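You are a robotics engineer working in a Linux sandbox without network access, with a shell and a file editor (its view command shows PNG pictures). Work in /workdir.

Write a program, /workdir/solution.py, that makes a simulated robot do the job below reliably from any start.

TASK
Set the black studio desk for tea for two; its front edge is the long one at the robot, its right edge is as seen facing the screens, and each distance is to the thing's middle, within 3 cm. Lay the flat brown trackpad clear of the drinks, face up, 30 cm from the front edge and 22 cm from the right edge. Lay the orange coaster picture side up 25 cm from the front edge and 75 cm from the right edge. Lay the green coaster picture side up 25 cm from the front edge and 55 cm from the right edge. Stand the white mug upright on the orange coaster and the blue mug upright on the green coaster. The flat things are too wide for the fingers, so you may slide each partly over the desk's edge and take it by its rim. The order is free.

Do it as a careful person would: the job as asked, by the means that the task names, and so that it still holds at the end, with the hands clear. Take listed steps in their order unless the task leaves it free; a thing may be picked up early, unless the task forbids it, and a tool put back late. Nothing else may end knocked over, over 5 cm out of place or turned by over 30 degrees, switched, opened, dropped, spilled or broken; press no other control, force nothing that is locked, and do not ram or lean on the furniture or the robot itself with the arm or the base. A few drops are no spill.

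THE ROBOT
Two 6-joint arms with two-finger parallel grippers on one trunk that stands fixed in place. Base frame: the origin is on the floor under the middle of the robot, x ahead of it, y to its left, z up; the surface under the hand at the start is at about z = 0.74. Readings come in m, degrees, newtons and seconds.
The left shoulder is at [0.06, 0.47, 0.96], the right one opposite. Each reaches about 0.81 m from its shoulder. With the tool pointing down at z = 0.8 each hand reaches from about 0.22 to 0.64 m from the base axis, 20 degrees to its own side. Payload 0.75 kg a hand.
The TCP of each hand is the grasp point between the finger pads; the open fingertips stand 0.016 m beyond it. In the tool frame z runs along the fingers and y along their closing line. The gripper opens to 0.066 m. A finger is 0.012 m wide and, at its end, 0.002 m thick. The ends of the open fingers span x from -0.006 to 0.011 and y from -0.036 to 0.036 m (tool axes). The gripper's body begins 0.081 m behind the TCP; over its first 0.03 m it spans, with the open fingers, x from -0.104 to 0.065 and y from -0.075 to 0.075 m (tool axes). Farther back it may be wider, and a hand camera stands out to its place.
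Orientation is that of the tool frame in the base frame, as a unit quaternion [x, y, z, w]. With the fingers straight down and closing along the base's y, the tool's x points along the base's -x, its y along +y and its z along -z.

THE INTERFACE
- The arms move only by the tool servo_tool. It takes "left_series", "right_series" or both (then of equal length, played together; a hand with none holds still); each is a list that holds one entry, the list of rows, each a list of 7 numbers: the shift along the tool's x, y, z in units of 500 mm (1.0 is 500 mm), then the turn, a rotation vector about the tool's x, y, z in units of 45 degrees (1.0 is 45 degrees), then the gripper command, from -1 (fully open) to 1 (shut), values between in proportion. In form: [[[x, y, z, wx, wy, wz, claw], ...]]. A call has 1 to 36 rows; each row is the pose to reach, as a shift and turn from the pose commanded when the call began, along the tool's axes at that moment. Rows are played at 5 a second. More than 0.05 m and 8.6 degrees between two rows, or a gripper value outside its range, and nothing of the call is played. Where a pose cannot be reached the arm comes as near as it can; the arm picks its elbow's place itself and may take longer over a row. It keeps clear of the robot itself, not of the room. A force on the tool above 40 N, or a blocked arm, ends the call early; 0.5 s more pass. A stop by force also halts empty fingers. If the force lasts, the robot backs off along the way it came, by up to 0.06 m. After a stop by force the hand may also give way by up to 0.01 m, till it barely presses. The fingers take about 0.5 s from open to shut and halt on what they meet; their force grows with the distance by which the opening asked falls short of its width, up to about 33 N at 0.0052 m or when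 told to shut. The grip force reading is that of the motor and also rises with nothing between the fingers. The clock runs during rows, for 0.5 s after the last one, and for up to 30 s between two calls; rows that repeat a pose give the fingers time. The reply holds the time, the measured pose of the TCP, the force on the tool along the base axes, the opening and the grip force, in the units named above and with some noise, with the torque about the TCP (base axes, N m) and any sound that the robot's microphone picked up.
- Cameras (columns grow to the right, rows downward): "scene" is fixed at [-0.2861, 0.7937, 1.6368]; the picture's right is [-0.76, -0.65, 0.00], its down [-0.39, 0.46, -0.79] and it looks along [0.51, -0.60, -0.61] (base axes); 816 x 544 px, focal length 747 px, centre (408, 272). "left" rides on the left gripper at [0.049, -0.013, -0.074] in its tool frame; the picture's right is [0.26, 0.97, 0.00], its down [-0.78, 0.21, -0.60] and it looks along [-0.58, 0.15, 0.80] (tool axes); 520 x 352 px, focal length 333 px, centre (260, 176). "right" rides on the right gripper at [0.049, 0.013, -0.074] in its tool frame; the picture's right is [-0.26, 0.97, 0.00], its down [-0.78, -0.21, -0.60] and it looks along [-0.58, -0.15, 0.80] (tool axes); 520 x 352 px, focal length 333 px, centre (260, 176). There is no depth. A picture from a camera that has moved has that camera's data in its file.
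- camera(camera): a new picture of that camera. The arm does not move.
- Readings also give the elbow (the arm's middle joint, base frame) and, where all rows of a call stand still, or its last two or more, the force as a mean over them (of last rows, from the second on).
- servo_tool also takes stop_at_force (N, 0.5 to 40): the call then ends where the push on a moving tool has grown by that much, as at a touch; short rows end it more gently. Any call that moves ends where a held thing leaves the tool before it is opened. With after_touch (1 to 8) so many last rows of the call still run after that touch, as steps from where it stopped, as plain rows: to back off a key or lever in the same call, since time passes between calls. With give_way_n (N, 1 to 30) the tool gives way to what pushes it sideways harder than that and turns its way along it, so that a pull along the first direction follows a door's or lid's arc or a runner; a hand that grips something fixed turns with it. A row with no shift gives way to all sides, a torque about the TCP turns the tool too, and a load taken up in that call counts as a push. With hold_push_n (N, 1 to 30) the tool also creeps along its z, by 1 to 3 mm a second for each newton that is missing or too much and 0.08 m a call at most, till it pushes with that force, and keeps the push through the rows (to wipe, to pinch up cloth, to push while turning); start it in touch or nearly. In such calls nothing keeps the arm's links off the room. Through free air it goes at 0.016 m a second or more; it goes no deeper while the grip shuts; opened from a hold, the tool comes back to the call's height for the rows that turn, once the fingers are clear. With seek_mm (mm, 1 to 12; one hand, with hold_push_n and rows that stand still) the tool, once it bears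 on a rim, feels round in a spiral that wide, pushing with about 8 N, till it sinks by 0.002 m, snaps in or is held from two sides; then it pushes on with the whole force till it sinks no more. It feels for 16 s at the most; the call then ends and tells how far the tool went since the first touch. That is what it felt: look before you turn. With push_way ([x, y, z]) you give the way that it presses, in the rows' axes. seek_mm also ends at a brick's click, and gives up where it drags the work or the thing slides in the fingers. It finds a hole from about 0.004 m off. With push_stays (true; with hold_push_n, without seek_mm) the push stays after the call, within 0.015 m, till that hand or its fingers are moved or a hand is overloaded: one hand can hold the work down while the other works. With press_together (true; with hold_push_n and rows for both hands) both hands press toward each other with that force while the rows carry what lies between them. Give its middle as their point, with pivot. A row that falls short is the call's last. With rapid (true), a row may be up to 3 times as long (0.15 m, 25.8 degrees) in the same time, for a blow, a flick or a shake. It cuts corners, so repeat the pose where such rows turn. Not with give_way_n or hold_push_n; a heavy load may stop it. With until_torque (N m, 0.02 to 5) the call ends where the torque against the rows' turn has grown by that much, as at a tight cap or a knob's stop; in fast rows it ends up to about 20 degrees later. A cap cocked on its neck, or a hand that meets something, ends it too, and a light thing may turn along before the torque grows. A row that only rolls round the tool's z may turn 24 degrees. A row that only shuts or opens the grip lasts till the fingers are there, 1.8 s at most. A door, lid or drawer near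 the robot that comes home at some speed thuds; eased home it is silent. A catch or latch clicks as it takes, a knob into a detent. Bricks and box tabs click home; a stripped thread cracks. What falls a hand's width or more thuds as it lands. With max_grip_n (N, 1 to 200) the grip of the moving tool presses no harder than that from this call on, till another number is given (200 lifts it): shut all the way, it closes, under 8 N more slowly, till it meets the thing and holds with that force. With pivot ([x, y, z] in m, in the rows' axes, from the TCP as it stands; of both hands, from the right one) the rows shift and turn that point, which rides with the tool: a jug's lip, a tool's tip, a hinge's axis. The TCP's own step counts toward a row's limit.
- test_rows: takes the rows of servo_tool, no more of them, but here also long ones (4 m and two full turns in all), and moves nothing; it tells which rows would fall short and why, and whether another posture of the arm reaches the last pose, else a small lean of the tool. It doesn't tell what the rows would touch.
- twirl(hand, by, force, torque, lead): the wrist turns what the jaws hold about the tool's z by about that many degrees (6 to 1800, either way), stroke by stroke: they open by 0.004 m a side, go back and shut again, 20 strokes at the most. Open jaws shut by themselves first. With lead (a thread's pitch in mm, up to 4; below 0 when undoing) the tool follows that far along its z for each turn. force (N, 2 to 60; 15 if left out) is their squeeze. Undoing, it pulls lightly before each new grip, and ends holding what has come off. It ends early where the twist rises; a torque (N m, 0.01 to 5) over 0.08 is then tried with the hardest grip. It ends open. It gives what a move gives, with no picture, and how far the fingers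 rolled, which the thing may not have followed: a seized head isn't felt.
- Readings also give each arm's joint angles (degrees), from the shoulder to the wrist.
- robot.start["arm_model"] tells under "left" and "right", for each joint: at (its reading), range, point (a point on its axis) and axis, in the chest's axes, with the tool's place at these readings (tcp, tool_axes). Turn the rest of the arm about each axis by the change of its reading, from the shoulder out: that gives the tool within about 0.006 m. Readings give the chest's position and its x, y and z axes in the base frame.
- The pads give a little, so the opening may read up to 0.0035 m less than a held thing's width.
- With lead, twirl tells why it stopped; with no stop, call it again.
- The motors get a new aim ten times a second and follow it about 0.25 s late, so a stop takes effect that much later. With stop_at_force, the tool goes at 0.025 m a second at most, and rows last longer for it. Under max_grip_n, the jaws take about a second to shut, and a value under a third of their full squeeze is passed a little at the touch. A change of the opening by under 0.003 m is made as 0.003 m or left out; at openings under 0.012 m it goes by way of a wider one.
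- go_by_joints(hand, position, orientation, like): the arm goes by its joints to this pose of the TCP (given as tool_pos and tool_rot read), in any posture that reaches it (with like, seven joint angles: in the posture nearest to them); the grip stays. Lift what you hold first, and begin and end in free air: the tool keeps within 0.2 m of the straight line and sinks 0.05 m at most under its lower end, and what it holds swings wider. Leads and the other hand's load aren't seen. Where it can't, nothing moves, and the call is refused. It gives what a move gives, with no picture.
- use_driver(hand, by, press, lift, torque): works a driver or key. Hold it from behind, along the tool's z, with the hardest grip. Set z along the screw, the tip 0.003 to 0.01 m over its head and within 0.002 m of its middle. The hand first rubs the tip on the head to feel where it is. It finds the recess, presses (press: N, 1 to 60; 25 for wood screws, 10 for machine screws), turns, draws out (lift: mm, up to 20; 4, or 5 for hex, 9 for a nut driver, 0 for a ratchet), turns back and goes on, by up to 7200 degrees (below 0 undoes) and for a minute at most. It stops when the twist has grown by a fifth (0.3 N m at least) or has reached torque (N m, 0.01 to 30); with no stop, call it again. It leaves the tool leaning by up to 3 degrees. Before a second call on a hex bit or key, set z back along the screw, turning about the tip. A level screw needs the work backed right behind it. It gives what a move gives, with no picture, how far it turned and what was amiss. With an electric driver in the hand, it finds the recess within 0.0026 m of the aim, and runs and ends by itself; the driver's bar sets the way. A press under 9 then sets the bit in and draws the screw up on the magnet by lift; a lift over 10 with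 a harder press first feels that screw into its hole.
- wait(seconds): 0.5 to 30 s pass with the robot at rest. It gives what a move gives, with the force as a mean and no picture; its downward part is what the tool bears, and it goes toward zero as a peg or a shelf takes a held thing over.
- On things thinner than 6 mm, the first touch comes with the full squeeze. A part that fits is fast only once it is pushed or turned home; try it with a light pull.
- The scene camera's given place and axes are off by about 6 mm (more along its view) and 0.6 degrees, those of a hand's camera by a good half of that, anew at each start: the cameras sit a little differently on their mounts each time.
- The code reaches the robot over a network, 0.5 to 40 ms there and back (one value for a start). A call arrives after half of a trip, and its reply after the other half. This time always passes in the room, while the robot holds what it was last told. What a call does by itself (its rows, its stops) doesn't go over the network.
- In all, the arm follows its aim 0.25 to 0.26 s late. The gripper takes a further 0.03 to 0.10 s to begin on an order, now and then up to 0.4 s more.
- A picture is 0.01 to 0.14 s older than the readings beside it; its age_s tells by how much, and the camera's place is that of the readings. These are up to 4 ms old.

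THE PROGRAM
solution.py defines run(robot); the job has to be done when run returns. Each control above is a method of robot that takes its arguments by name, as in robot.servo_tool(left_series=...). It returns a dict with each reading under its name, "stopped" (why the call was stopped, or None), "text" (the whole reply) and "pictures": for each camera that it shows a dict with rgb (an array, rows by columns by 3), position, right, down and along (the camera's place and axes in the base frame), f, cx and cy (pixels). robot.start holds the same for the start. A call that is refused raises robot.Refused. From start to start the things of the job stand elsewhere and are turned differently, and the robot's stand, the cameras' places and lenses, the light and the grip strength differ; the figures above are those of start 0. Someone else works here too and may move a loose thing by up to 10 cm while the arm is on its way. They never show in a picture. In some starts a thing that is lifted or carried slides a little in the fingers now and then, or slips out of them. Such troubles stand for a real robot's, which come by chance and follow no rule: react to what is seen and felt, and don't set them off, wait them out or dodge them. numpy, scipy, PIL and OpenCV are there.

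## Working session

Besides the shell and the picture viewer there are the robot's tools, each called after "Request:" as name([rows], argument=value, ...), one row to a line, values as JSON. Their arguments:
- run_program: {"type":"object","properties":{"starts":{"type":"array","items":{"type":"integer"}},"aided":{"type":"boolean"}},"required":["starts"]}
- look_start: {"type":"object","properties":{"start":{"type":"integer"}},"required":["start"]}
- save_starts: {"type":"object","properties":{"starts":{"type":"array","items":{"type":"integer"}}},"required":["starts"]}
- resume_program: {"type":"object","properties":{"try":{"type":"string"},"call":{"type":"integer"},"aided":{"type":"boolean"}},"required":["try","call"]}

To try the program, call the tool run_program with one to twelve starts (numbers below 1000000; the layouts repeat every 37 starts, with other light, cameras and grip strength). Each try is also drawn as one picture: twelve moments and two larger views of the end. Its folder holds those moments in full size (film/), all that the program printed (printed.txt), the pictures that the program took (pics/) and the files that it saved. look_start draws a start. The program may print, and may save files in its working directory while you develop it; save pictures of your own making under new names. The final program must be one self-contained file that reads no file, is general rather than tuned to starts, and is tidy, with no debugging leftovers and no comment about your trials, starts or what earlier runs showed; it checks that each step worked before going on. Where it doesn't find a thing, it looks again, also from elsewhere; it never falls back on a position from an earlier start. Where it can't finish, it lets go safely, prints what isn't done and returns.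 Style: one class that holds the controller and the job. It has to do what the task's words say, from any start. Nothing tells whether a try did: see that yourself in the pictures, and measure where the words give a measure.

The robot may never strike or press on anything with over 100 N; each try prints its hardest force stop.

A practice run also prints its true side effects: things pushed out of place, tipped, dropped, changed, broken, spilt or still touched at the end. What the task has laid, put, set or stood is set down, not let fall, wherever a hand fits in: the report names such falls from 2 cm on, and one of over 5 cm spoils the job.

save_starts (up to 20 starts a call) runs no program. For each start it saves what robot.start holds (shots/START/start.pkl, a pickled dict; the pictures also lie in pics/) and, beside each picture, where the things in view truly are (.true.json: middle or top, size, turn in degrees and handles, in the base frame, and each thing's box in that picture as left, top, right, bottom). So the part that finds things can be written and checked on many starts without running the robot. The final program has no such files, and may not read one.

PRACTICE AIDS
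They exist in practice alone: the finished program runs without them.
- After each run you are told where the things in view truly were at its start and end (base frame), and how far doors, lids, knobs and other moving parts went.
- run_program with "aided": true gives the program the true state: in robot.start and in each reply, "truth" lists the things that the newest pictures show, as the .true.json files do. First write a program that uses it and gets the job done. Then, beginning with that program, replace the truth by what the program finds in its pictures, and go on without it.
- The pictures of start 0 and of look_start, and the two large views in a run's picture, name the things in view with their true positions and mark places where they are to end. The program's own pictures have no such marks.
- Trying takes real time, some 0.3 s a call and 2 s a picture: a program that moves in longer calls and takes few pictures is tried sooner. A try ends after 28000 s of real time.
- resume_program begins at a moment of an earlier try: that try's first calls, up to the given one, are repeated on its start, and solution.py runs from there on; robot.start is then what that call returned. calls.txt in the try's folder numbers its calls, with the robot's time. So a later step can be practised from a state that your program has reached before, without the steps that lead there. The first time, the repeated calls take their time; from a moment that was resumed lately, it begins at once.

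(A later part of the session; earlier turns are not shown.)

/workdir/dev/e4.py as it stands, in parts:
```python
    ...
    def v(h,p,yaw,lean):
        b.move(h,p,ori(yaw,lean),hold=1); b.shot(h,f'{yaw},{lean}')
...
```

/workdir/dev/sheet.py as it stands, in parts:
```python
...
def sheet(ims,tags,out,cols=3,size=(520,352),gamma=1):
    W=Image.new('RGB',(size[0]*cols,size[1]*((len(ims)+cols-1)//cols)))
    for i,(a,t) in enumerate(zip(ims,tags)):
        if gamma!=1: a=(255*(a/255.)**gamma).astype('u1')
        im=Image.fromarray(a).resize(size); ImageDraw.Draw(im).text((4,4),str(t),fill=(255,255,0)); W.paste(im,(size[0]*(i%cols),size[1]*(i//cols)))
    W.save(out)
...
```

```bash
cd /workdir; ls; ls dev runs; cat dev/base.py; cat dev/e4.py; cat dev/sheet.py
```

```text
dev
pics
runs
shots
solution.py
start0
dev:
ba.py
base.py
cal.py
e1.py
e2.py
e3.py
e4.py
fing.py
mosaic.png
mosaic.py
ov.py
sheet.py
sheet0.png
sheet1.png
sheet2.png
sheet3.png
sheet4.png
sheet5.png
sheet6.png
tab.py
tri.py
v.png

runs:
002_start1
004_start0
005_start1
005_start8
006_start6
007_start12
007_start20
007_start21
007_start23
007_start31
007_start35
007_start4
007_start9
import numpy as np, pickle, time, os
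from scipy.spatial.transform import Rotation as Rot
DOWN=np.diag([-1.,1.,-1.])
def ori(yaw=0,pitch=0,roll=0):
    # yaw about base z; pitch>0: fingers point forward (camera looks further ahead)
    return Rot.from_euler('z',yaw,degrees=True).as_matrix()@Rot.from_euler('y',-pitch,degrees=True).as_matrix()@Rot.from_euler('x',roll,degrees=True).as_matrix()@DOWN
class B:
    def __init__(s,robot):
        s.r=robot; s.last=robot.start; s.log=[]
        s.cmd={h:s.pose(h) for h in('left','right')}
        s.g={'left':-1.,'right':-1.}
    def pose(s,h):
        return np.array(s.last[h+'_tool_pos']),Rot.from_quat(s.last[h+'_tool_rot']).as_matrix()
    def rows(s,h,path):
        p0,R0=s.cmd[h]
        return [[*map(float,R0.T@(p-p0)/0.5),*map(float,Rot.from_matrix(R0.T@R).as_rotvec()/np.radians(45)),float(g)] for p,R,g in path]
    def move(s,h,p,R=None,g=None,step=0.03,ang=7,hold=0,**kw):
        p0,R0=s.cmd[h]; p=np.array(p,float); R=R0 if R is None else R; g=s.g[h] if g is None else g
        w=Rot.from_matrix(R0.T@R).as_rotvec()
        n=max(1,int(np.ceil(max(np.linalg.norm(p-p0)/step,np.degrees(np.linalg.norm(w))/ang))))
        path=[(p0+(p-p0)*t,R0@Rot.from_rotvec(w*t).as_matrix(),g) for t in np.arange(1,n+1)/n]
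        path+=[path[-1]]*hold
        for i in range(0,len(path),36):
            part=path[i:i+36]
            s.last=s.r.servo_tool(**{h+'_series':[s.rows(h,part)]},**kw)
            s.cmd[h]=part[-1][:2]; s.g[h]=g
            if s.last['stopped']:
                s.cmd[h]=(s.pose(h)[0],s.cmd[h][1]); break
        s.say(h)
        return s.last
    def say(s,h,tag=''):
        p,R=s.pose(h); c,Rc=s.cmd[h]; L=s.last
        print(tag,h,'t',L['clock'],'cmd',c.round(4),'err',((p-c)*1000).round(1),np.degrees(Rot.from_matrix(R@Rc.T).as_rotvec()).round(1),'F',L[h+'_wrist_force'],'w',L[h+'_grip_width'],L[h+'_finger_force'],'q',L[h+'_joint angles'],L['stopped'],list(L.get('pictures',{})))
    def shot(s,cam,tag=''):
        r=s.r.camera(camera=cam)
        s.log.append((tag,cam,{**{k:v for k,v in s.last.items() if k!='pictures'},**r}))
        return r
    def save(s):
        pickle.dump(s.log,open('log.pkl','wb'))
def run(robot):
    b=B(robot); b.say=lambda *a:None
    d=[t for t in robot.start['truth'] if 'desk' in t['name']][0]['top']; fx,ry=d[0]-0.355,d[1]-0.64
    for c in('scene','left','right'): b.log.append(('start',c,robot.start))
    def v(h,p,yaw,lean):
        b.move(h,p,ori(yaw,lean),hold=1); b.shot(h,f'{yaw},{lean}')
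    b.move('left',[0.28,0.38,1.0],ori(0)); 
    v('right',[0.28,-0.22,1.0],0,-15)
    v('right',[0.33,-0.24,0.98],70,-5)
    v('right',[0.33,-0.20,1.0],-90,0)
    v('right',[fx+0.07,ry+0.29,0.98],-90,-12)
    v('right',[fx+0.16,ry+0.30,0.96],-90,-12)
    v('right',[fx+0.05,ry+0.28,0.98],-50,-12)
    b.move('right',[0.25,-0.33,1.0],ori(0),hold=1); b.shot('scene','mid')
    v('left',[0.36,0.36,1.02],0,-5)
    v('left',[0.32,0.26,1.0],-90,-5)
    v('left',[0.28,0.10,1.0],0,-15)
    v('left',[0.36,0.14,0.92],-60,-10)
    b.save()
import sys,pickle,numpy as np
from PIL import Image, ImageDraw
def sheet(ims,tags,out,cols=3,size=(520,352),gamma=1):
    W=Image.new('RGB',(size[0]*cols,size[1]*((len(ims)+cols-1)//cols)))
    for i,(a,t) in enumerate(zip(ims,tags)):
        if gamma!=1: a=(255*(a/255.)**gamma).astype('u1')
        im=Image.fromarray(a).resize(size); ImageDraw.Draw(im).text((4,4),str(t),fill=(255,255,0)); W.paste(im,(size[0]*(i%cols),size[1]*(i//cols)))
    W.save(out)
if __name__=='__main__':
    L=pickle.load(open(sys.argv[1]+'/log.pkl','rb'))
    idx=[int(a) for a in sys.argv[2:]] or range(len(L))
    sheet([L[i][2]['pictures'][L[i][1]]['rgb'] for i in idx],[f'{i} {L[i][0]} {L[i][1]}' for i in idx],'dev/v.png')
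```

```bash
cd /workdir; cat dev/ba.py; cat dev/cal.py; cat dev/mosaic.py; cat dev/fing.py
```

```text
import pickle,sys,numpy as np
from scipy.spatial.transform import Rotation as Rot
from scipy.optimize import least_squares
from cal import proj
np.set_printoptions(suppress=True,linewidth=200,precision=1)
J=[0,1,3,4,5,6]
def fk(m,q):
    R=np.eye(3);t=np.zeros(3);ax=[];pt=[]
    for j in J:
        a=np.array(m['axis'][j]);a/=np.linalg.norm(a);p=np.array(m['point'][j])
        ax.append(R@a);pt.append(R@p+t)
        Q=Rot.from_rotvec(a*np.radians(q[j]-m['at'][j])).as_matrix()
        t=R@(p-Q@p)+t;R=R@Q
    return R@np.array(m['tcp'])+t,R@np.array(m['tool_axes']).T,np.array(ax),np.array(pt)
if __name__=='__main__':
  for run,s in[a.split(':') for a in sys.argv[1:]]:
    st=pickle.load(open(f'shots/{s}/start.pkl','rb')); O=pickle.load(open(f'runs/{run}/cal.pkl','rb'))
    for h in('left','right'):
        o=[x for x in O if x[0]==h and x[4]>60]; m=st['arm_model'][h]
        K=[fk(m,x[1][h+'_joint angles']) for x in o]
        print(run,h,'fk err',np.abs([k[0]+[0,0,.96]-x[1][h+'_tool_pos'] for k,x in zip(K,o)]).max()*1e3)
        for mode in('A','Aflex','B','C'):
            def xs(z):
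                out=[]
                for k,x in zip(K,o):
                    p,R,ax,pt=k; d=z[:6].copy()
                    if mode=='Aflex':
                        lev=np.einsum('ij,ij->i',ax,np.cross(p-pt,[0,0,-1.])); d[1]+=z[12]*lev[1];d[2]+=z[13]*lev[2];d[4]+=z[14]*lev[4];d[3]+=z[15]*lev[3]
                    w=d@ax; t=(d[:,None]*np.cross(ax,p-pt)).sum(0)
                    if mode=='B': t=z[12:15]*0.1
                    if mode=='C': t=(z[12:18,None]*np.cross(ax,p-pt)).sum(0)
                    out.append((np.r_[w+R@z[6:9],t+R@z[9:12]],t))
                return out
            def f(z):
                r=[((proj(x[1]['pictures'][h],x[5][0],e[0],np.array(x[1][h+'_tool_pos']))-x[5][1])*x[5][2]).sum(1) for e,x in zip(xs(z),o)]
                return np.r_[np.concatenate(r)/2,z[:6]/.06,z[6:9]/.006,z[9:12]/.003,z[12:]/.1]
            sol=least_squares(f,np.zeros(18),loss='soft_l1'); z=sol.x
            print('  ',mode,'rms px %.2f'%(2*np.sqrt(np.mean(sol.fun[:-18]**2))),'dq',np.degrees(z[:6]),'mount',np.degrees(z[6:9]),z[9:12]*1e3,'x',np.degrees(z[12:]),'tcp err',np.mean([e[1] for e in xs(z)],0)*1e3,np.std([e[1] for e in xs(z)],0)*1e3)
import pickle,sys,numpy as np,cv2
from scipy.spatial.transform import Rotation as Rot
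from scipy.optimize import least_squares
from scipy.ndimage import map_coordinates
def things(r):
    T=r['truth']; return T['things'] if isinstance(T,dict) else T
def proj(p,P,x,tcp):
    R=Rot.from_rotvec(x[:3]).as_matrix()
    c=tcp+R@(p['position']-tcp)+x[3:6]; A=np.array([p['right'],p['down'],p['along']])@R.T
    q=(P-c)@A.T
    return np.stack([p['cx']+p['f']*q[...,0]/q[...,2]-.5,p['cy']+p['f']*q[...,1]/q[...,2]-.5],-1)
def outline(t,cam,n=16):
    a=np.radians(t['yaw']); R=np.array([[np.cos(a),-np.sin(a)],[np.sin(a),np.cos(a)]]); h=np.array(t['size'][:2])/2; c=np.array(t['centre'][:2]); P=[];N=[]
    for ax in(0,1):
        for sg in(-1,1):
            nrm=R[:,ax]*sg; 
            for s in np.linspace(-.85,.85,n):
                q=c+nrm*h[ax]+R[:,1-ax]*h[1-ax]*s
                z=t['foot_top_z'][0] if (cam[:2]-q)@nrm>0 else t['foot_top_z'][1]
                P.append([*q,z]);N.append([*R[:,1-ax],0])
    return np.array(P),np.array(N)
def fit(r,cam,flat,draw=False):
    p=r['pictures'][cam]; tcp=np.array(r[cam+'_tool_pos']) if cam!='scene' else p['position']
    lab=cv2.cvtColor(cv2.GaussianBlur(p['rgb'],(0,0),0.8).astype('f4')/255,cv2.COLOR_RGB2Lab)*[1,2,2]
    H,W=lab.shape[:2]
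    PN=[outline(t,p['position']) for t in flat]; P=np.vstack([a for a,b in PN]); D=np.vstack([b for a,b in PN])
    gx=cv2.Sobel(lab.astype('f4'),-1,1,0)/8; gy=cv2.Sobel(lab.astype('f4'),-1,0,1)/8
    def nrm(x):
        uv=proj(p,P,x,tcp); t=proj(p,P+D*1e-3,x,tcp)-uv; t/=np.linalg.norm(t,axis=1)[:,None]; return uv,np.stack([-t[:,1],t[:,0]],1)
    def G(uv,n):
        u=uv[...,0].astype('f4');v=uv[...,1].astype('f4')
        g=cv2.remap(gx,u,v,1)*n[...,:1]+cv2.remap(gy,u,v,1)*n[...,1:]
        return np.linalg.norm(g,axis=-1)
    best=[]
    g=np.radians(np.arange(-8,8.1,0.5))
    for a in g:
      for b in g:
        for c in np.radians([-6,-4,-2,0,2,4,6]):
            w=p['right']*a+p['down']*b+p['along']*c
            x=np.r_[w,0,0,0]; uv,n=nrm(x); best.append((np.minimum(G(uv[None],n[None]),6).sum(),x))
    x=max(best,key=lambda b:b[0])[1]
    for rng in(6,5,4,3,2.5,2.5):
        uv,n=nrm(x); s=np.arange(-rng,rng+.01,.25); g=G(uv[:,None]+n[:,None]*s[None,:,None],n[:,None])
        k=g.argmax(1); ok=(g.max(1)>1.5)&(k>0)&(k<len(s)-1)&(uv[:,0]>4)&(uv[:,0]<W-5)&(uv[:,1]>4)&(uv[:,1]<H-5)
        tg=uv+n*s[k][:,None]
        sol=least_squares(lambda x:np.r_[((proj(p,P[ok],x,tcp)-tg[ok])*n[ok]).sum(1),x[3:]/0.03],x,loss='soft_l1',f_scale=.5); x=sol.x
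    res=sol.fun[:-3]; C=np.linalg.inv(sol.jac.T@sol.jac)*0.5**2
    im=p['rgb'].copy()
    for q,o in zip(proj(p,P,x,tcp),ok): cv2.circle(im,tuple(np.clip(q,-99,999).round().astype(int)),1,(0,255,0) if o else (255,0,0),-1)
    g=np.abs(res)<1; return x,np.sqrt(np.diag(C)),g.sum(),im,(P[ok][g],tg[ok][g],n[ok][g])
if __name__=='__main__':
    from sheet import sheet
    L=pickle.load(open(sys.argv[1]+'/log.pkl','rb')); ims=[];tags=[];out=[]
    for i,(tag,cam,r) in enumerate(L[:int(sys.argv[2])]):
        flat=[t for t in things(r) if t['name'] in('trackpad','printed coaster')]
        x,sd,n,im,ms=fit(r,cam,flat); R=Rot.from_quat(r[cam+'_tool_rot']).as_matrix()
        print(i,cam,tag,'rot',np.degrees(x[:3]).round(1),'tool',np.degrees(R.T@x[:3]).round(1),'pos',(x[3:]*1e3).round(0),'sd',np.degrees(sd[:3]).max().round(1),(sd[3:].max()*1e3).round(1),n,np.round(r[cam+'_joint angles'])[[0,1,3,4,5,6]])
        ims.append(im);tags.append(i); out.append((cam,r,x,sd,n,ms))
    sheet(ims,tags,'dev/v.png',cols=5,size=(312,211))
    pickle.dump(out,open(sys.argv[1]+'/cal.pkl','wb'))
import pickle, json, numpy as np, cv2
from PIL import Image
def rect(p,x0,x1,y0,y1,res,z=0.74):
    X,Y=np.meshgrid(np.arange(x1,x0,-res),np.arange(y1,y0,-res),indexing='ij')
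    P=np.stack([X,Y,np.full_like(X,z)],-1)-p['position']
    d=P@p['along']; u=p['cx']+p['f']*(P@p['right'])/d; v=p['cy']+p['f']*(P@p['down'])/d
    return cv2.remap(p['rgb'],(u-.5).astype('f4'),(v-.5).astype('f4'),cv2.INTER_LINEAR),(u>0)&(u<p['rgb'].shape[1])&(v>0)&(v<p['rgb'].shape[0])
if __name__=='__main__':
    st=[]
    for s in range(37):
        d=pickle.load(open(f'shots/{s}/start.pkl','rb'))
        t=[x for x in json.load(open(f'shots/{s}/pics/000_scene.true.json'))['things'] if 'desk' in x['name']][0]['top']
        ox,oy=t[0]-0.355,t[1]-0.64
        im,ok=rect(d['pictures']['scene'],ox-0.1,ox+0.75,oy-0.15,oy+1.35,0.0015)
        im=im[:566,:1000].astype('f4'); im[~ok[:566,:1000]]=np.nan; st.append(im)
    m=np.nan_to_num(np.nanmedian(np.array(st),0)); m=(255*(m/255)**0.6).astype('u1').copy()
    for k in np.arange(0,1.31,0.1): cv2.putText(m,f'{k:.1f}',(int((1.35-k)/0.0015)-10,560),0,0.4,(255,255,0)); cv2.line(m,(int((1.35-k)/0.0015),540),(int((1.35-k)/0.0015),550),(255,255,0))
    for k in np.arange(0,0.71,0.1): cv2.putText(m,f'- {k:.1f}',(0,int((0.75-k)/0.0015)+4),0,0.4,(255,255,0))
    Image.fromarray(m).save('dev/mosaic.png')
import pickle,numpy as np,cv2,sys
sys.path.insert(0,'dev')
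from scipy.spatial.transform import Rotation as Rot
from sheet import sheet
def ray(s,u,v):
    p=pickle.load(open(f'shots/{s}/start.pkl','rb'))['pictures']['scene']
    d=p['along']+p['right']*(u-p['cx'])/p['f']+p['down']*(v-p['cy'])/p['f']
    return p['position'],d/np.linalg.norm(d)
def tri(name,obs):
    A=0;b=0;R=[ray(*o) for o in obs]
    for c,d in R: M=np.eye(3)-np.outer(d,d);A=A+M;b=b+M@c
    x=np.linalg.solve(A,b); print(name,x.round(3),[round(float(np.linalg.norm(np.cross(x-c,d))),3) for c,d in R])
tri('plat L',[(1,475,37),(6,389,120),(16,341,118),(12,518,112),(2,633,487),(3,712,400),(21,712,470)])
tri('plat R',[(1,136,497),(13,45,357),(8,2,468),(2,364,42),(20,522,110)])
F=np.array([(-.006,0,.016),(.011,0,.016),(-.006,.003,.016),(.011,.003,.016),(-.018,0,-.05),(.018,0,-.05),(-.018,.03,-.035),(.018,.03,-.035),(.012,.05,-.03),(-.012,.05,-.03)])
ims=[]
def one(r,h):
    p=r['pictures'][h];R=Rot.from_quat(r[h+'_tool_rot']).as_matrix();im=(255*(p['rgb']/255)**.6).astype('u1').copy()
    for s in(-1,1):
        P=(F*[1,s,1]+[0,s*r[h+'_grip_width']/2,0])@R.T+r[h+'_tool_pos']-p['position']
        uv=np.c_[P@p['right'],P@p['down']]/(P@p['along'])[:,None]*p['f']+[p['cx'],p['cy']]
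        cv2.polylines(im,[cv2.convexHull(uv.astype('i4'))],True,(255,255,0))
    ims.append(im)
L=pickle.load(open('runs/004_start0/log.pkl','rb'))
one(L[5][2],'right');one(L[1][2],'right')
L=pickle.load(open('runs/005_start1/log.pkl','rb'));one(L[21][2],'left');one(L[23][2],'right');one(L[6][2],'left')
L=pickle.load(open('runs/005_start8/log.pkl','rb'));one(L[6][2],'left')
sheet(ims,range(9),'dev/v.png',size=(416,282))
```

```bash
cd /workdir; python3 dev/sheet.py runs/007_start4 3 4 5 6 7 8 9 10 11 12 13 0; python3 - <<'E'
import pickle,json
st=pickle.load(open('shots/0/start.pkl','rb'))
print(st['arm_model']['left'])
print(json.load(open('shots/0/pics/000_scene.true.json'))['things'][:20])
E
```

```text
{'at': [44.61, 23.54, 0.0, 74.12, 0.01, 83.15, 44.44], 'range': [[-175.0, 175.0], [-104.0, 70.0], [0.0, 0.0], [2.0, 178.0], [-175.0, 175.0], [-105.0, 126.0], [-175.0, 175.0]], 'point': [[0.06, 0.47, -0.048], [0.06, 0.47, 0.0], [0.06, 0.47, 0.0], [0.1842, 0.3475, 0.2513], [0.3253, 0.2083, 0.2246], [0.3958, 0.1387, 0.2113], [0.3948, 0.1397, 0.1066]], 'axis': [[0.0, 0.0, -1.0], [0.7023, 0.7119, 0.0], [0.0, 0.0, 0.0], [0.7023, 0.7119, 0.0], [-0.7056, 0.696, 0.1332], [0.7022, 0.7119, -0.0003], [0.0101, -0.0097, 0.9999]], 'slides': [False, False, False, False, False, False, False], 'tcp': [0.3939, 0.1406, 0.0116], 'tool_axes': [[-1.0, 0.0021, 0.0094], [0.0022, 1.0, 0.0096], [-0.0094, 0.0097, -0.9999]]}
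[{'name': 'trackpad', 'centre': [0.307, -0.281, 0.744], 'size': [0.16, 0.115, 0.008], 'yaw': -93.0, 'tilt': 0, 'foot_top_z': [0.74, 0.748], 'box': [485, 232, 578, 292]}, {'name': 'studio desk top', 'top': [0.605, 0.09, 0.74], 'size': [1.24, 0.68], 'yaw': -90.0}, {'name': 'printed coaster', 'centre': [0.306, 0.148, 0.743], 'size': [0.095, 0.095, 0.006], 'yaw': -136.0, 'tilt': 0, 'foot_top_z': [0.74, 0.746], 'box': [367, 356, 420, 402]}, {'name': 'printed coaster', 'centre': [0.32, -0.027, 0.743], 'size': [0.095, 0.095, 0.006], 'yaw': 5.0, 'tilt': 0, 'foot_top_z': [0.74, 0.746], 'box': [411, 298, 484, 347]}, {'name': 'mug', 'centre': [0.583, 0.345, 0.787], 'size': [0.116, 0.078, 0.095], 'yaw': -98.0, 'tilt': 0, 'foot_top_z': [0.74, 0.835], 'handles': [[0.575, 0.292, 0.795]], 'box': [141, 312, 214, 386]}, {'name': 'mug', 'centre': [0.485, -0.138, 0.787], 'size': [0.116, 0.078, 0.095], 'yaw': -29.0, 'tilt': 0, 'foot_top_z': [0.74, 0.835], 'handles': [[0.532, -0.163, 0.795]], 'box': [400, 213, 442, 275]}, {'name': 'stream music knob', 'centre': [0.352, 0.36, 0.779], 'handles': [[0.352, 0.36, 0.78]], 'moves': 'turns', 'axis': [0.0, 0.0, -1.0], 'pivot': [0.352, 0.36, 0.77], 'now': 135.0, 'shut_open': [0.0, 270.0], 'box': [263, 418, 277, 434]}, {'name': 'stream alerts knob', 'centre': [0.302, 0.36, 0.779], 'handles': [[0.302, 0.36, 0.78]], 'moves': 'turns', 'axis': [0.0, 0.0, -1.0], 'pivot': [0.302, 0.36, 0.77], 'now': 135.0, 'shut_open': [0.0, 270.0], 'box': [286, 435, 300, 451]}, {'name': 'stream voice knob', 'centre': [0.352, 0.41, 0.779], 'handles': [[0.352, 0.41, 0.78]], 'moves': 'turns', 'axis': [0.0, 0.0, -1.0], 'pivot': [0.352, 0.41, 0.77], 'now': 0.0, 'shut_open': [0.0, 270.0], 'box': [237, 438, 251, 454]}, {'name': 'stream game knob', 'centre': [0.302, 0.41, 0.779], 'handles':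 [[0.302, 0.41, 0.78]], 'moves': 'turns', 'axis': [0.0, 0.0, -1.0], 'pivot': [0.302, 0.41, 0.77], 'now': 135.0, 'shut_open': [0.0, 270.0], 'box': [259, 456, 274, 473]}, {'name': 'space bar', 'centre': [0.69, 0.1, 0.753], 'handles': [[0.69, 0.1, 0.755]], 'moves': 'slides', 'axis': [0.0, 0.0, -1.0], 'now': -0.0, 'shut_open': [0.0, 0.003], 'box': [229, 251, 285, 285]}, {'name': 'mixer main fader', 'centre': [0.71, 0.315, 0.85], 'handles': [[0.709, 0.315, 0.851]], 'moves': 'slides', 'axis': [0.84, 0.0, 0.54], 'now': -0.0, 'shut_open': [0.0, 0.06], 'box': [141, 270, 151, 281]}, {'name': 'typing key v', 'centre': [0.711, 0.132, 0.753], 'handles': [[0.711, 0.132, 0.755]], 'moves': 'slides', 'axis': [0.0, 0.0, -1.0], 'now': -0.0, 'shut_open': [0.0, 0.002], 'box': [231, 267, 244, 275]}, {'name': 'typing key c', 'centre': [0.711, 0.154, 0.753], 'handles': [[0.711, 0.154, 0.755]], 'moves': 'slides', 'axis': [0.0, 0.0, -1.0], 'now': -0.0, 'shut_open': [0.0, 0.002], 'box': [222, 272, 235, 281]}, {'name': 'typing key b', 'centre': [0.711, 0.111, 0.753], 'handles': [[0.711, 0.111, 0.755]], 'moves': 'slides', 'axis': [0.0, 0.0, -1.0], 'now': -0.0, 'shut_open': [0.0, 0.002], 'box': [240, 262, 253, 270]}, {'name': 'typing key x', 'centre': [0.711, 0.175, 0.753], 'handles': [[0.711, 0.175, 0.755]], 'moves': 'slides', 'axis': [0.0, 0.0, -1.0], 'now': -0.0, 'shut_open': [0.0, 0.002], 'box': [213, 277, 226, 286]}]
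```

View /workdir/dev/v.png

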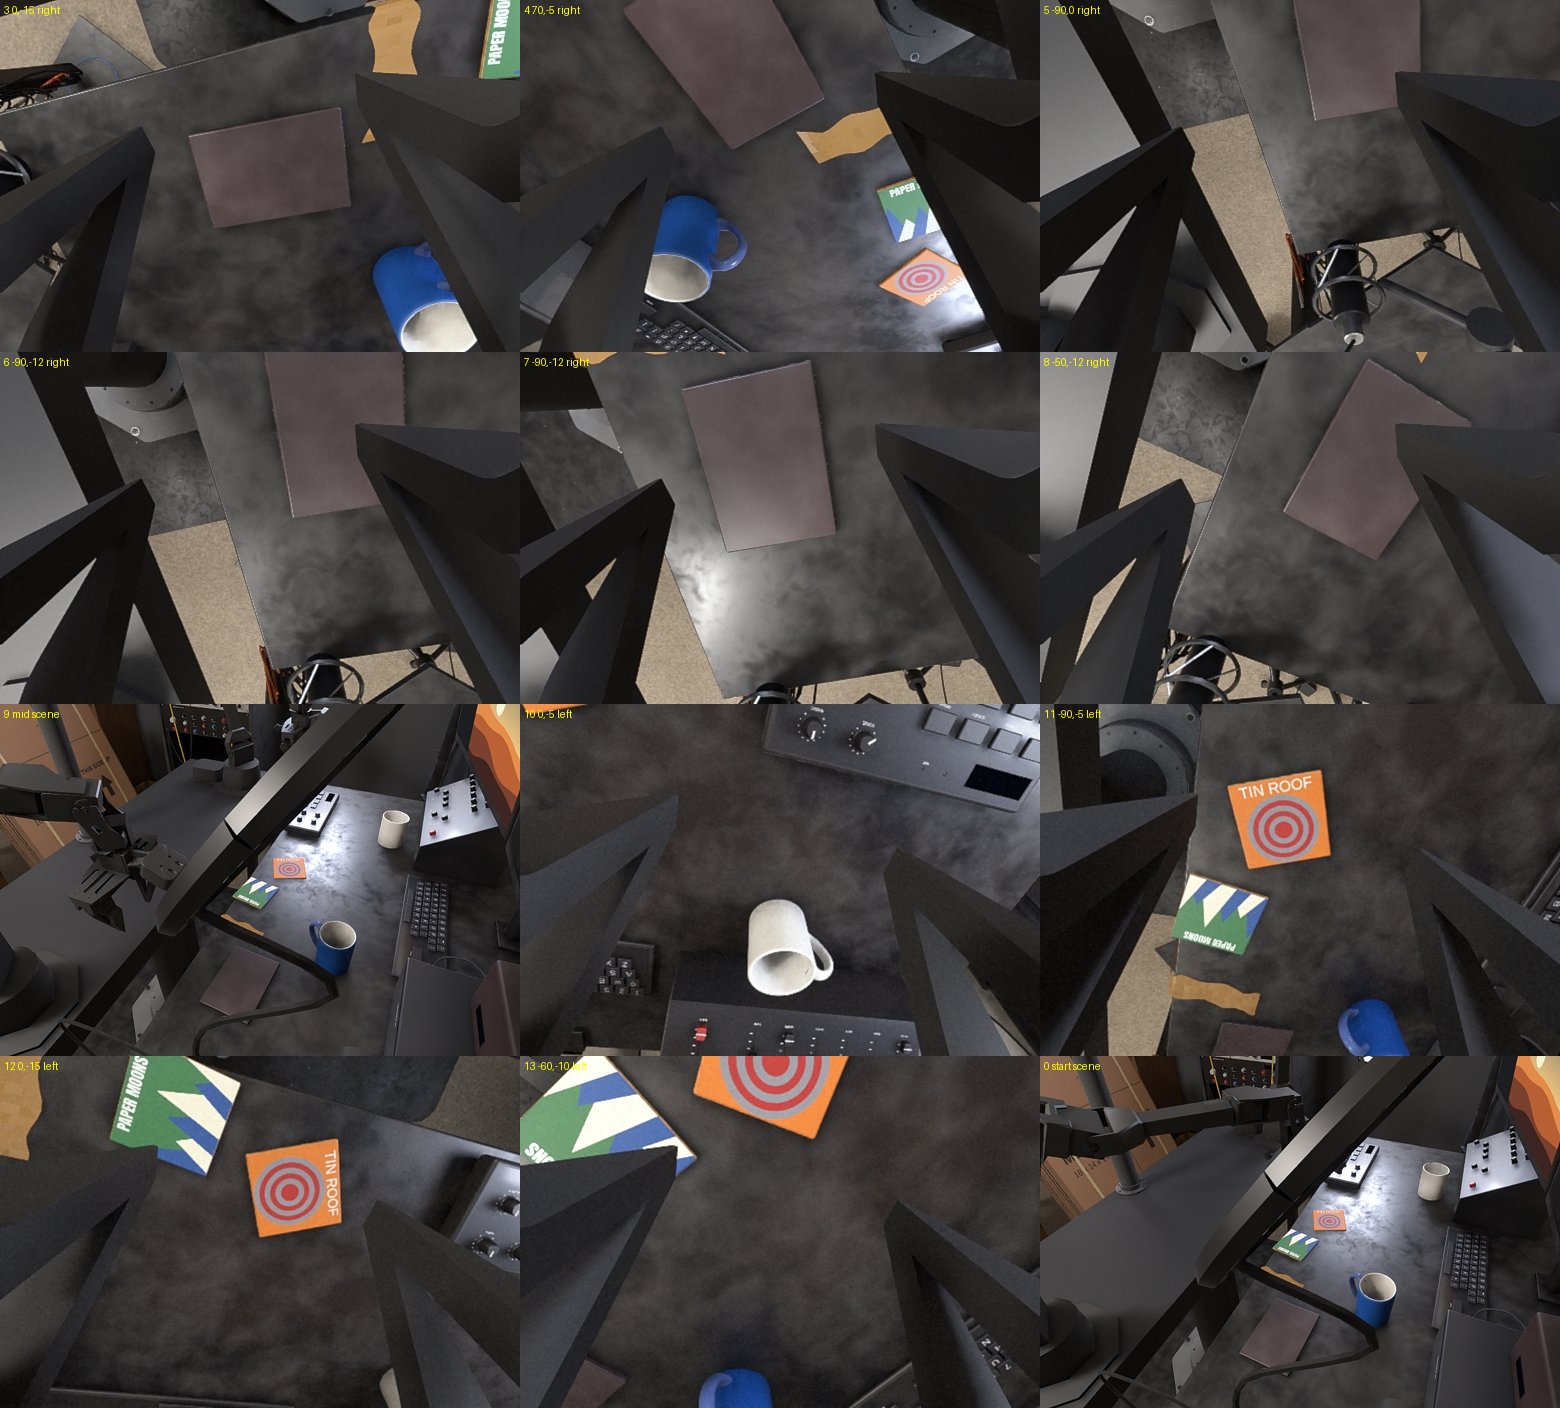

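```bash
cd /workdir; cat > dev/v2.py <<'E'
import sys,pickle
sys.path.insert(0,'dev')
from sheet import sheet
ims=[];tags=[]
idx=[int(a) for a in sys.argv[1].split(',')]
for s in (9,12,20,21,23,31,35):
    L=pickle.load(open(f'runs/007_start{s}/log.pkl','rb'))
    for i in idx: ims.append(L[i][2]['pictures'][L[i][1]]['rgb']); tags.append(f's{s} {i}')
sheet(ims,tags,'dev/v.png',cols=len(idx),size=(312,211))
E
python3 dev/v2.py 3,5,6,7,8; python3 - <<'E'
import json,glob
for s in range(37):
    T=json.load(open(f'/workdir/shots/{s}/pics/000_scene.true.json'))['things']
    print(s,[(t['name'][:4],t['tilt']) for t in T if 'tilt' in t and t['tilt']],end='; ')
E
```

```text
0 []; 1 []; 2 []; 3 []; 4 []; 5 []; 6 []; 7 []; 8 []; 9 []; 10 [('back', 90)]; 11 [('back', 90)]; 12 []; 13 []; 14 []; 15 []; 16 []; 17 [('back', 90)]; 18 [('back', 90)]; 19 []; 20 []; 21 []; 22 [('back', 90)]; 23 []; 24 []; 25 []; 26 []; 27 []; 28 []; 29 [('back', 90)]; 30 []; 31 []; 32 []; 33 []; 34 [('back', 90)]; 35 [('trac', 1)]; 36 []; 
```

View /workdir/dev/v.png

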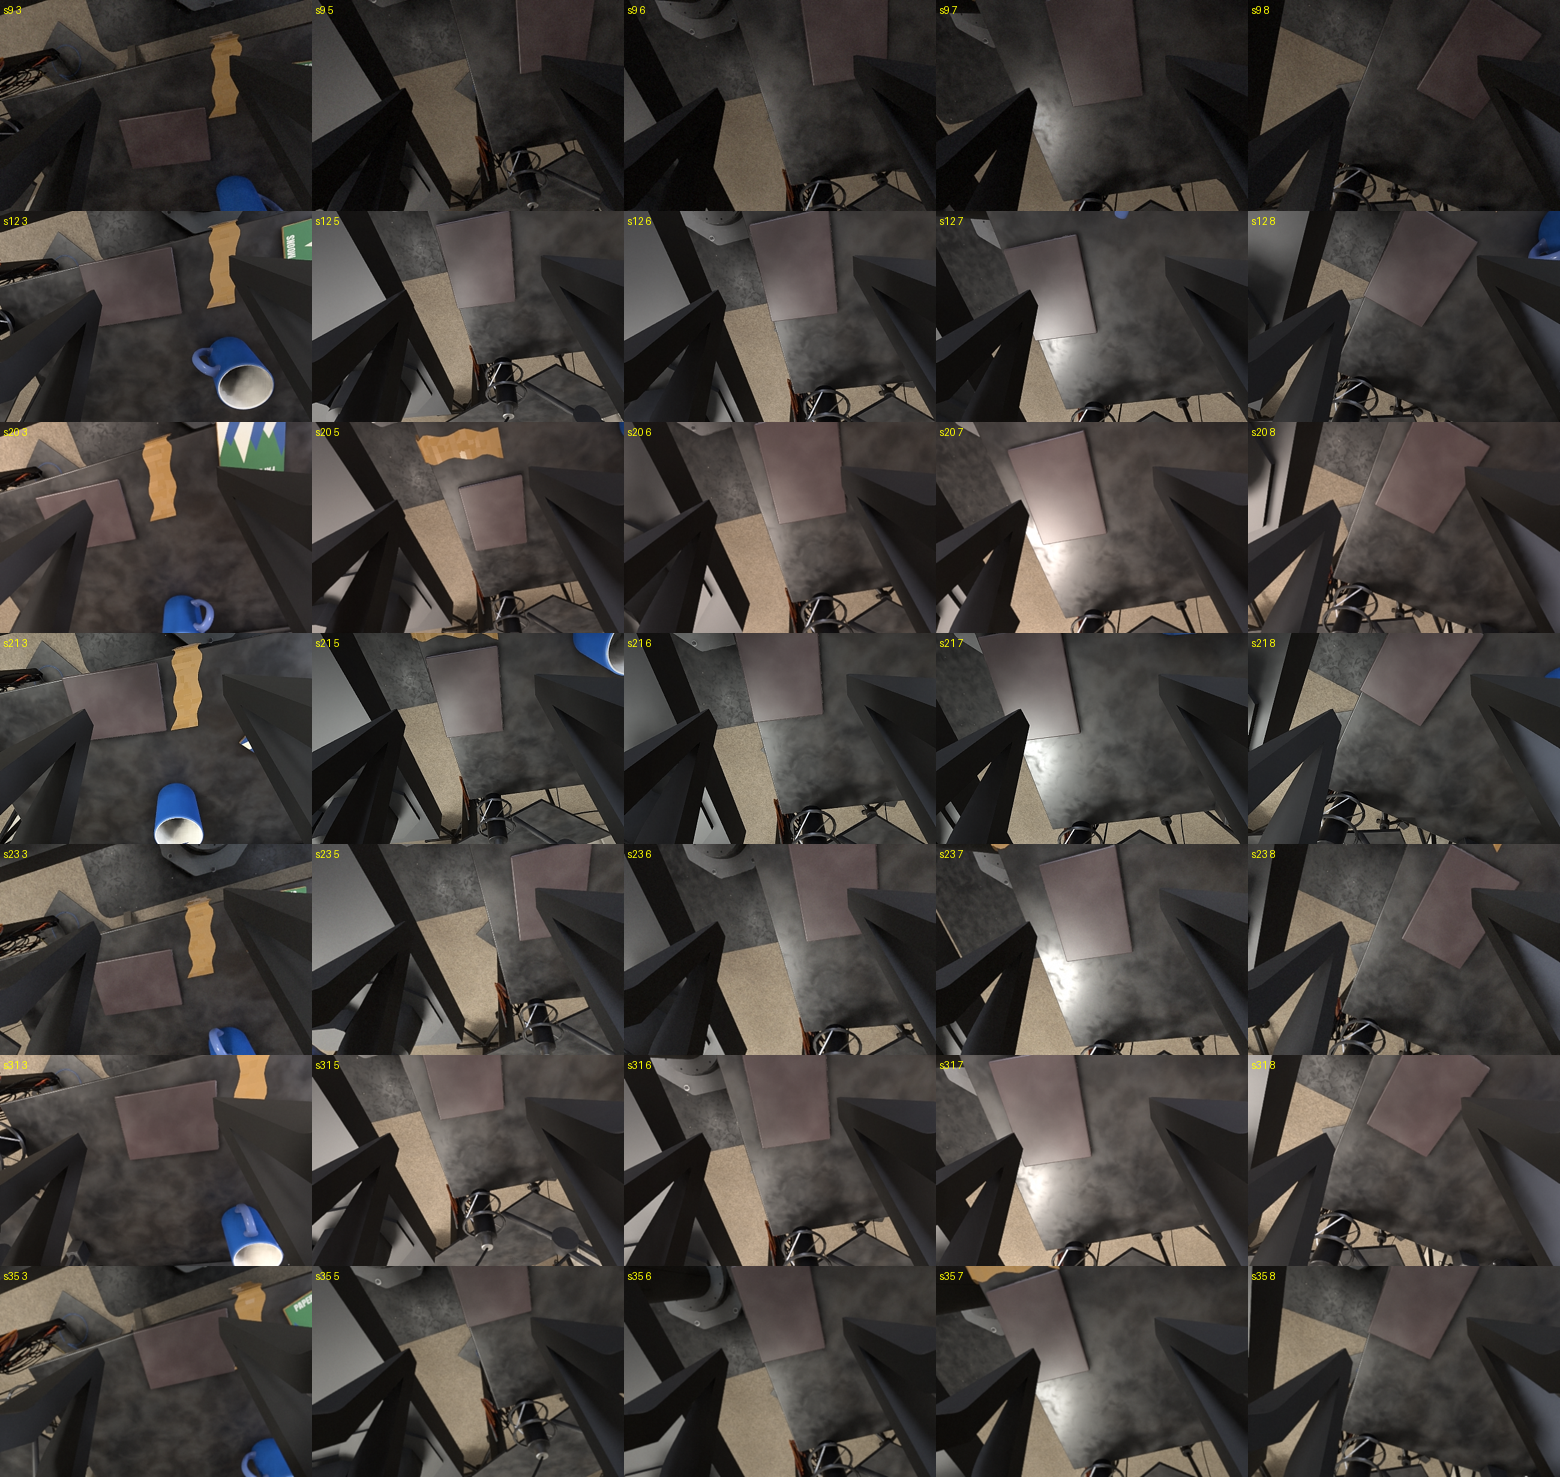

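```bash
cd /workdir; cat > dev/z.py <<'E'
import sys,pickle,numpy as np
sys.path.insert(0,'dev')
from sheet import sheet
def crop(run,i,x,y,w=150,h=110):
    L=pickle.load(open(f'runs/{run}/log.pkl','rb')); a=L[i][2]['pictures'][L[i][1]]['rgb']; return a[y:y+h,x:x+w].copy()
ims=[crop('007_start4',11,180,60),crop('007_start4',11,110,150),crop('007_start4',12,220,75),crop('007_start4',10,200,188),crop('007_start4',4,95,192),crop('007_start4',3,175,100,190,139)]
sheet(ims,range(9),'dev/v.png',cols=3,size=(510,374),gamma=.75)
E
python3 dev/z.py; cp dev/v.png dev/v1.png; python3 dev/v2.py 4,10,11,12,13
```

```text
(no output)
```

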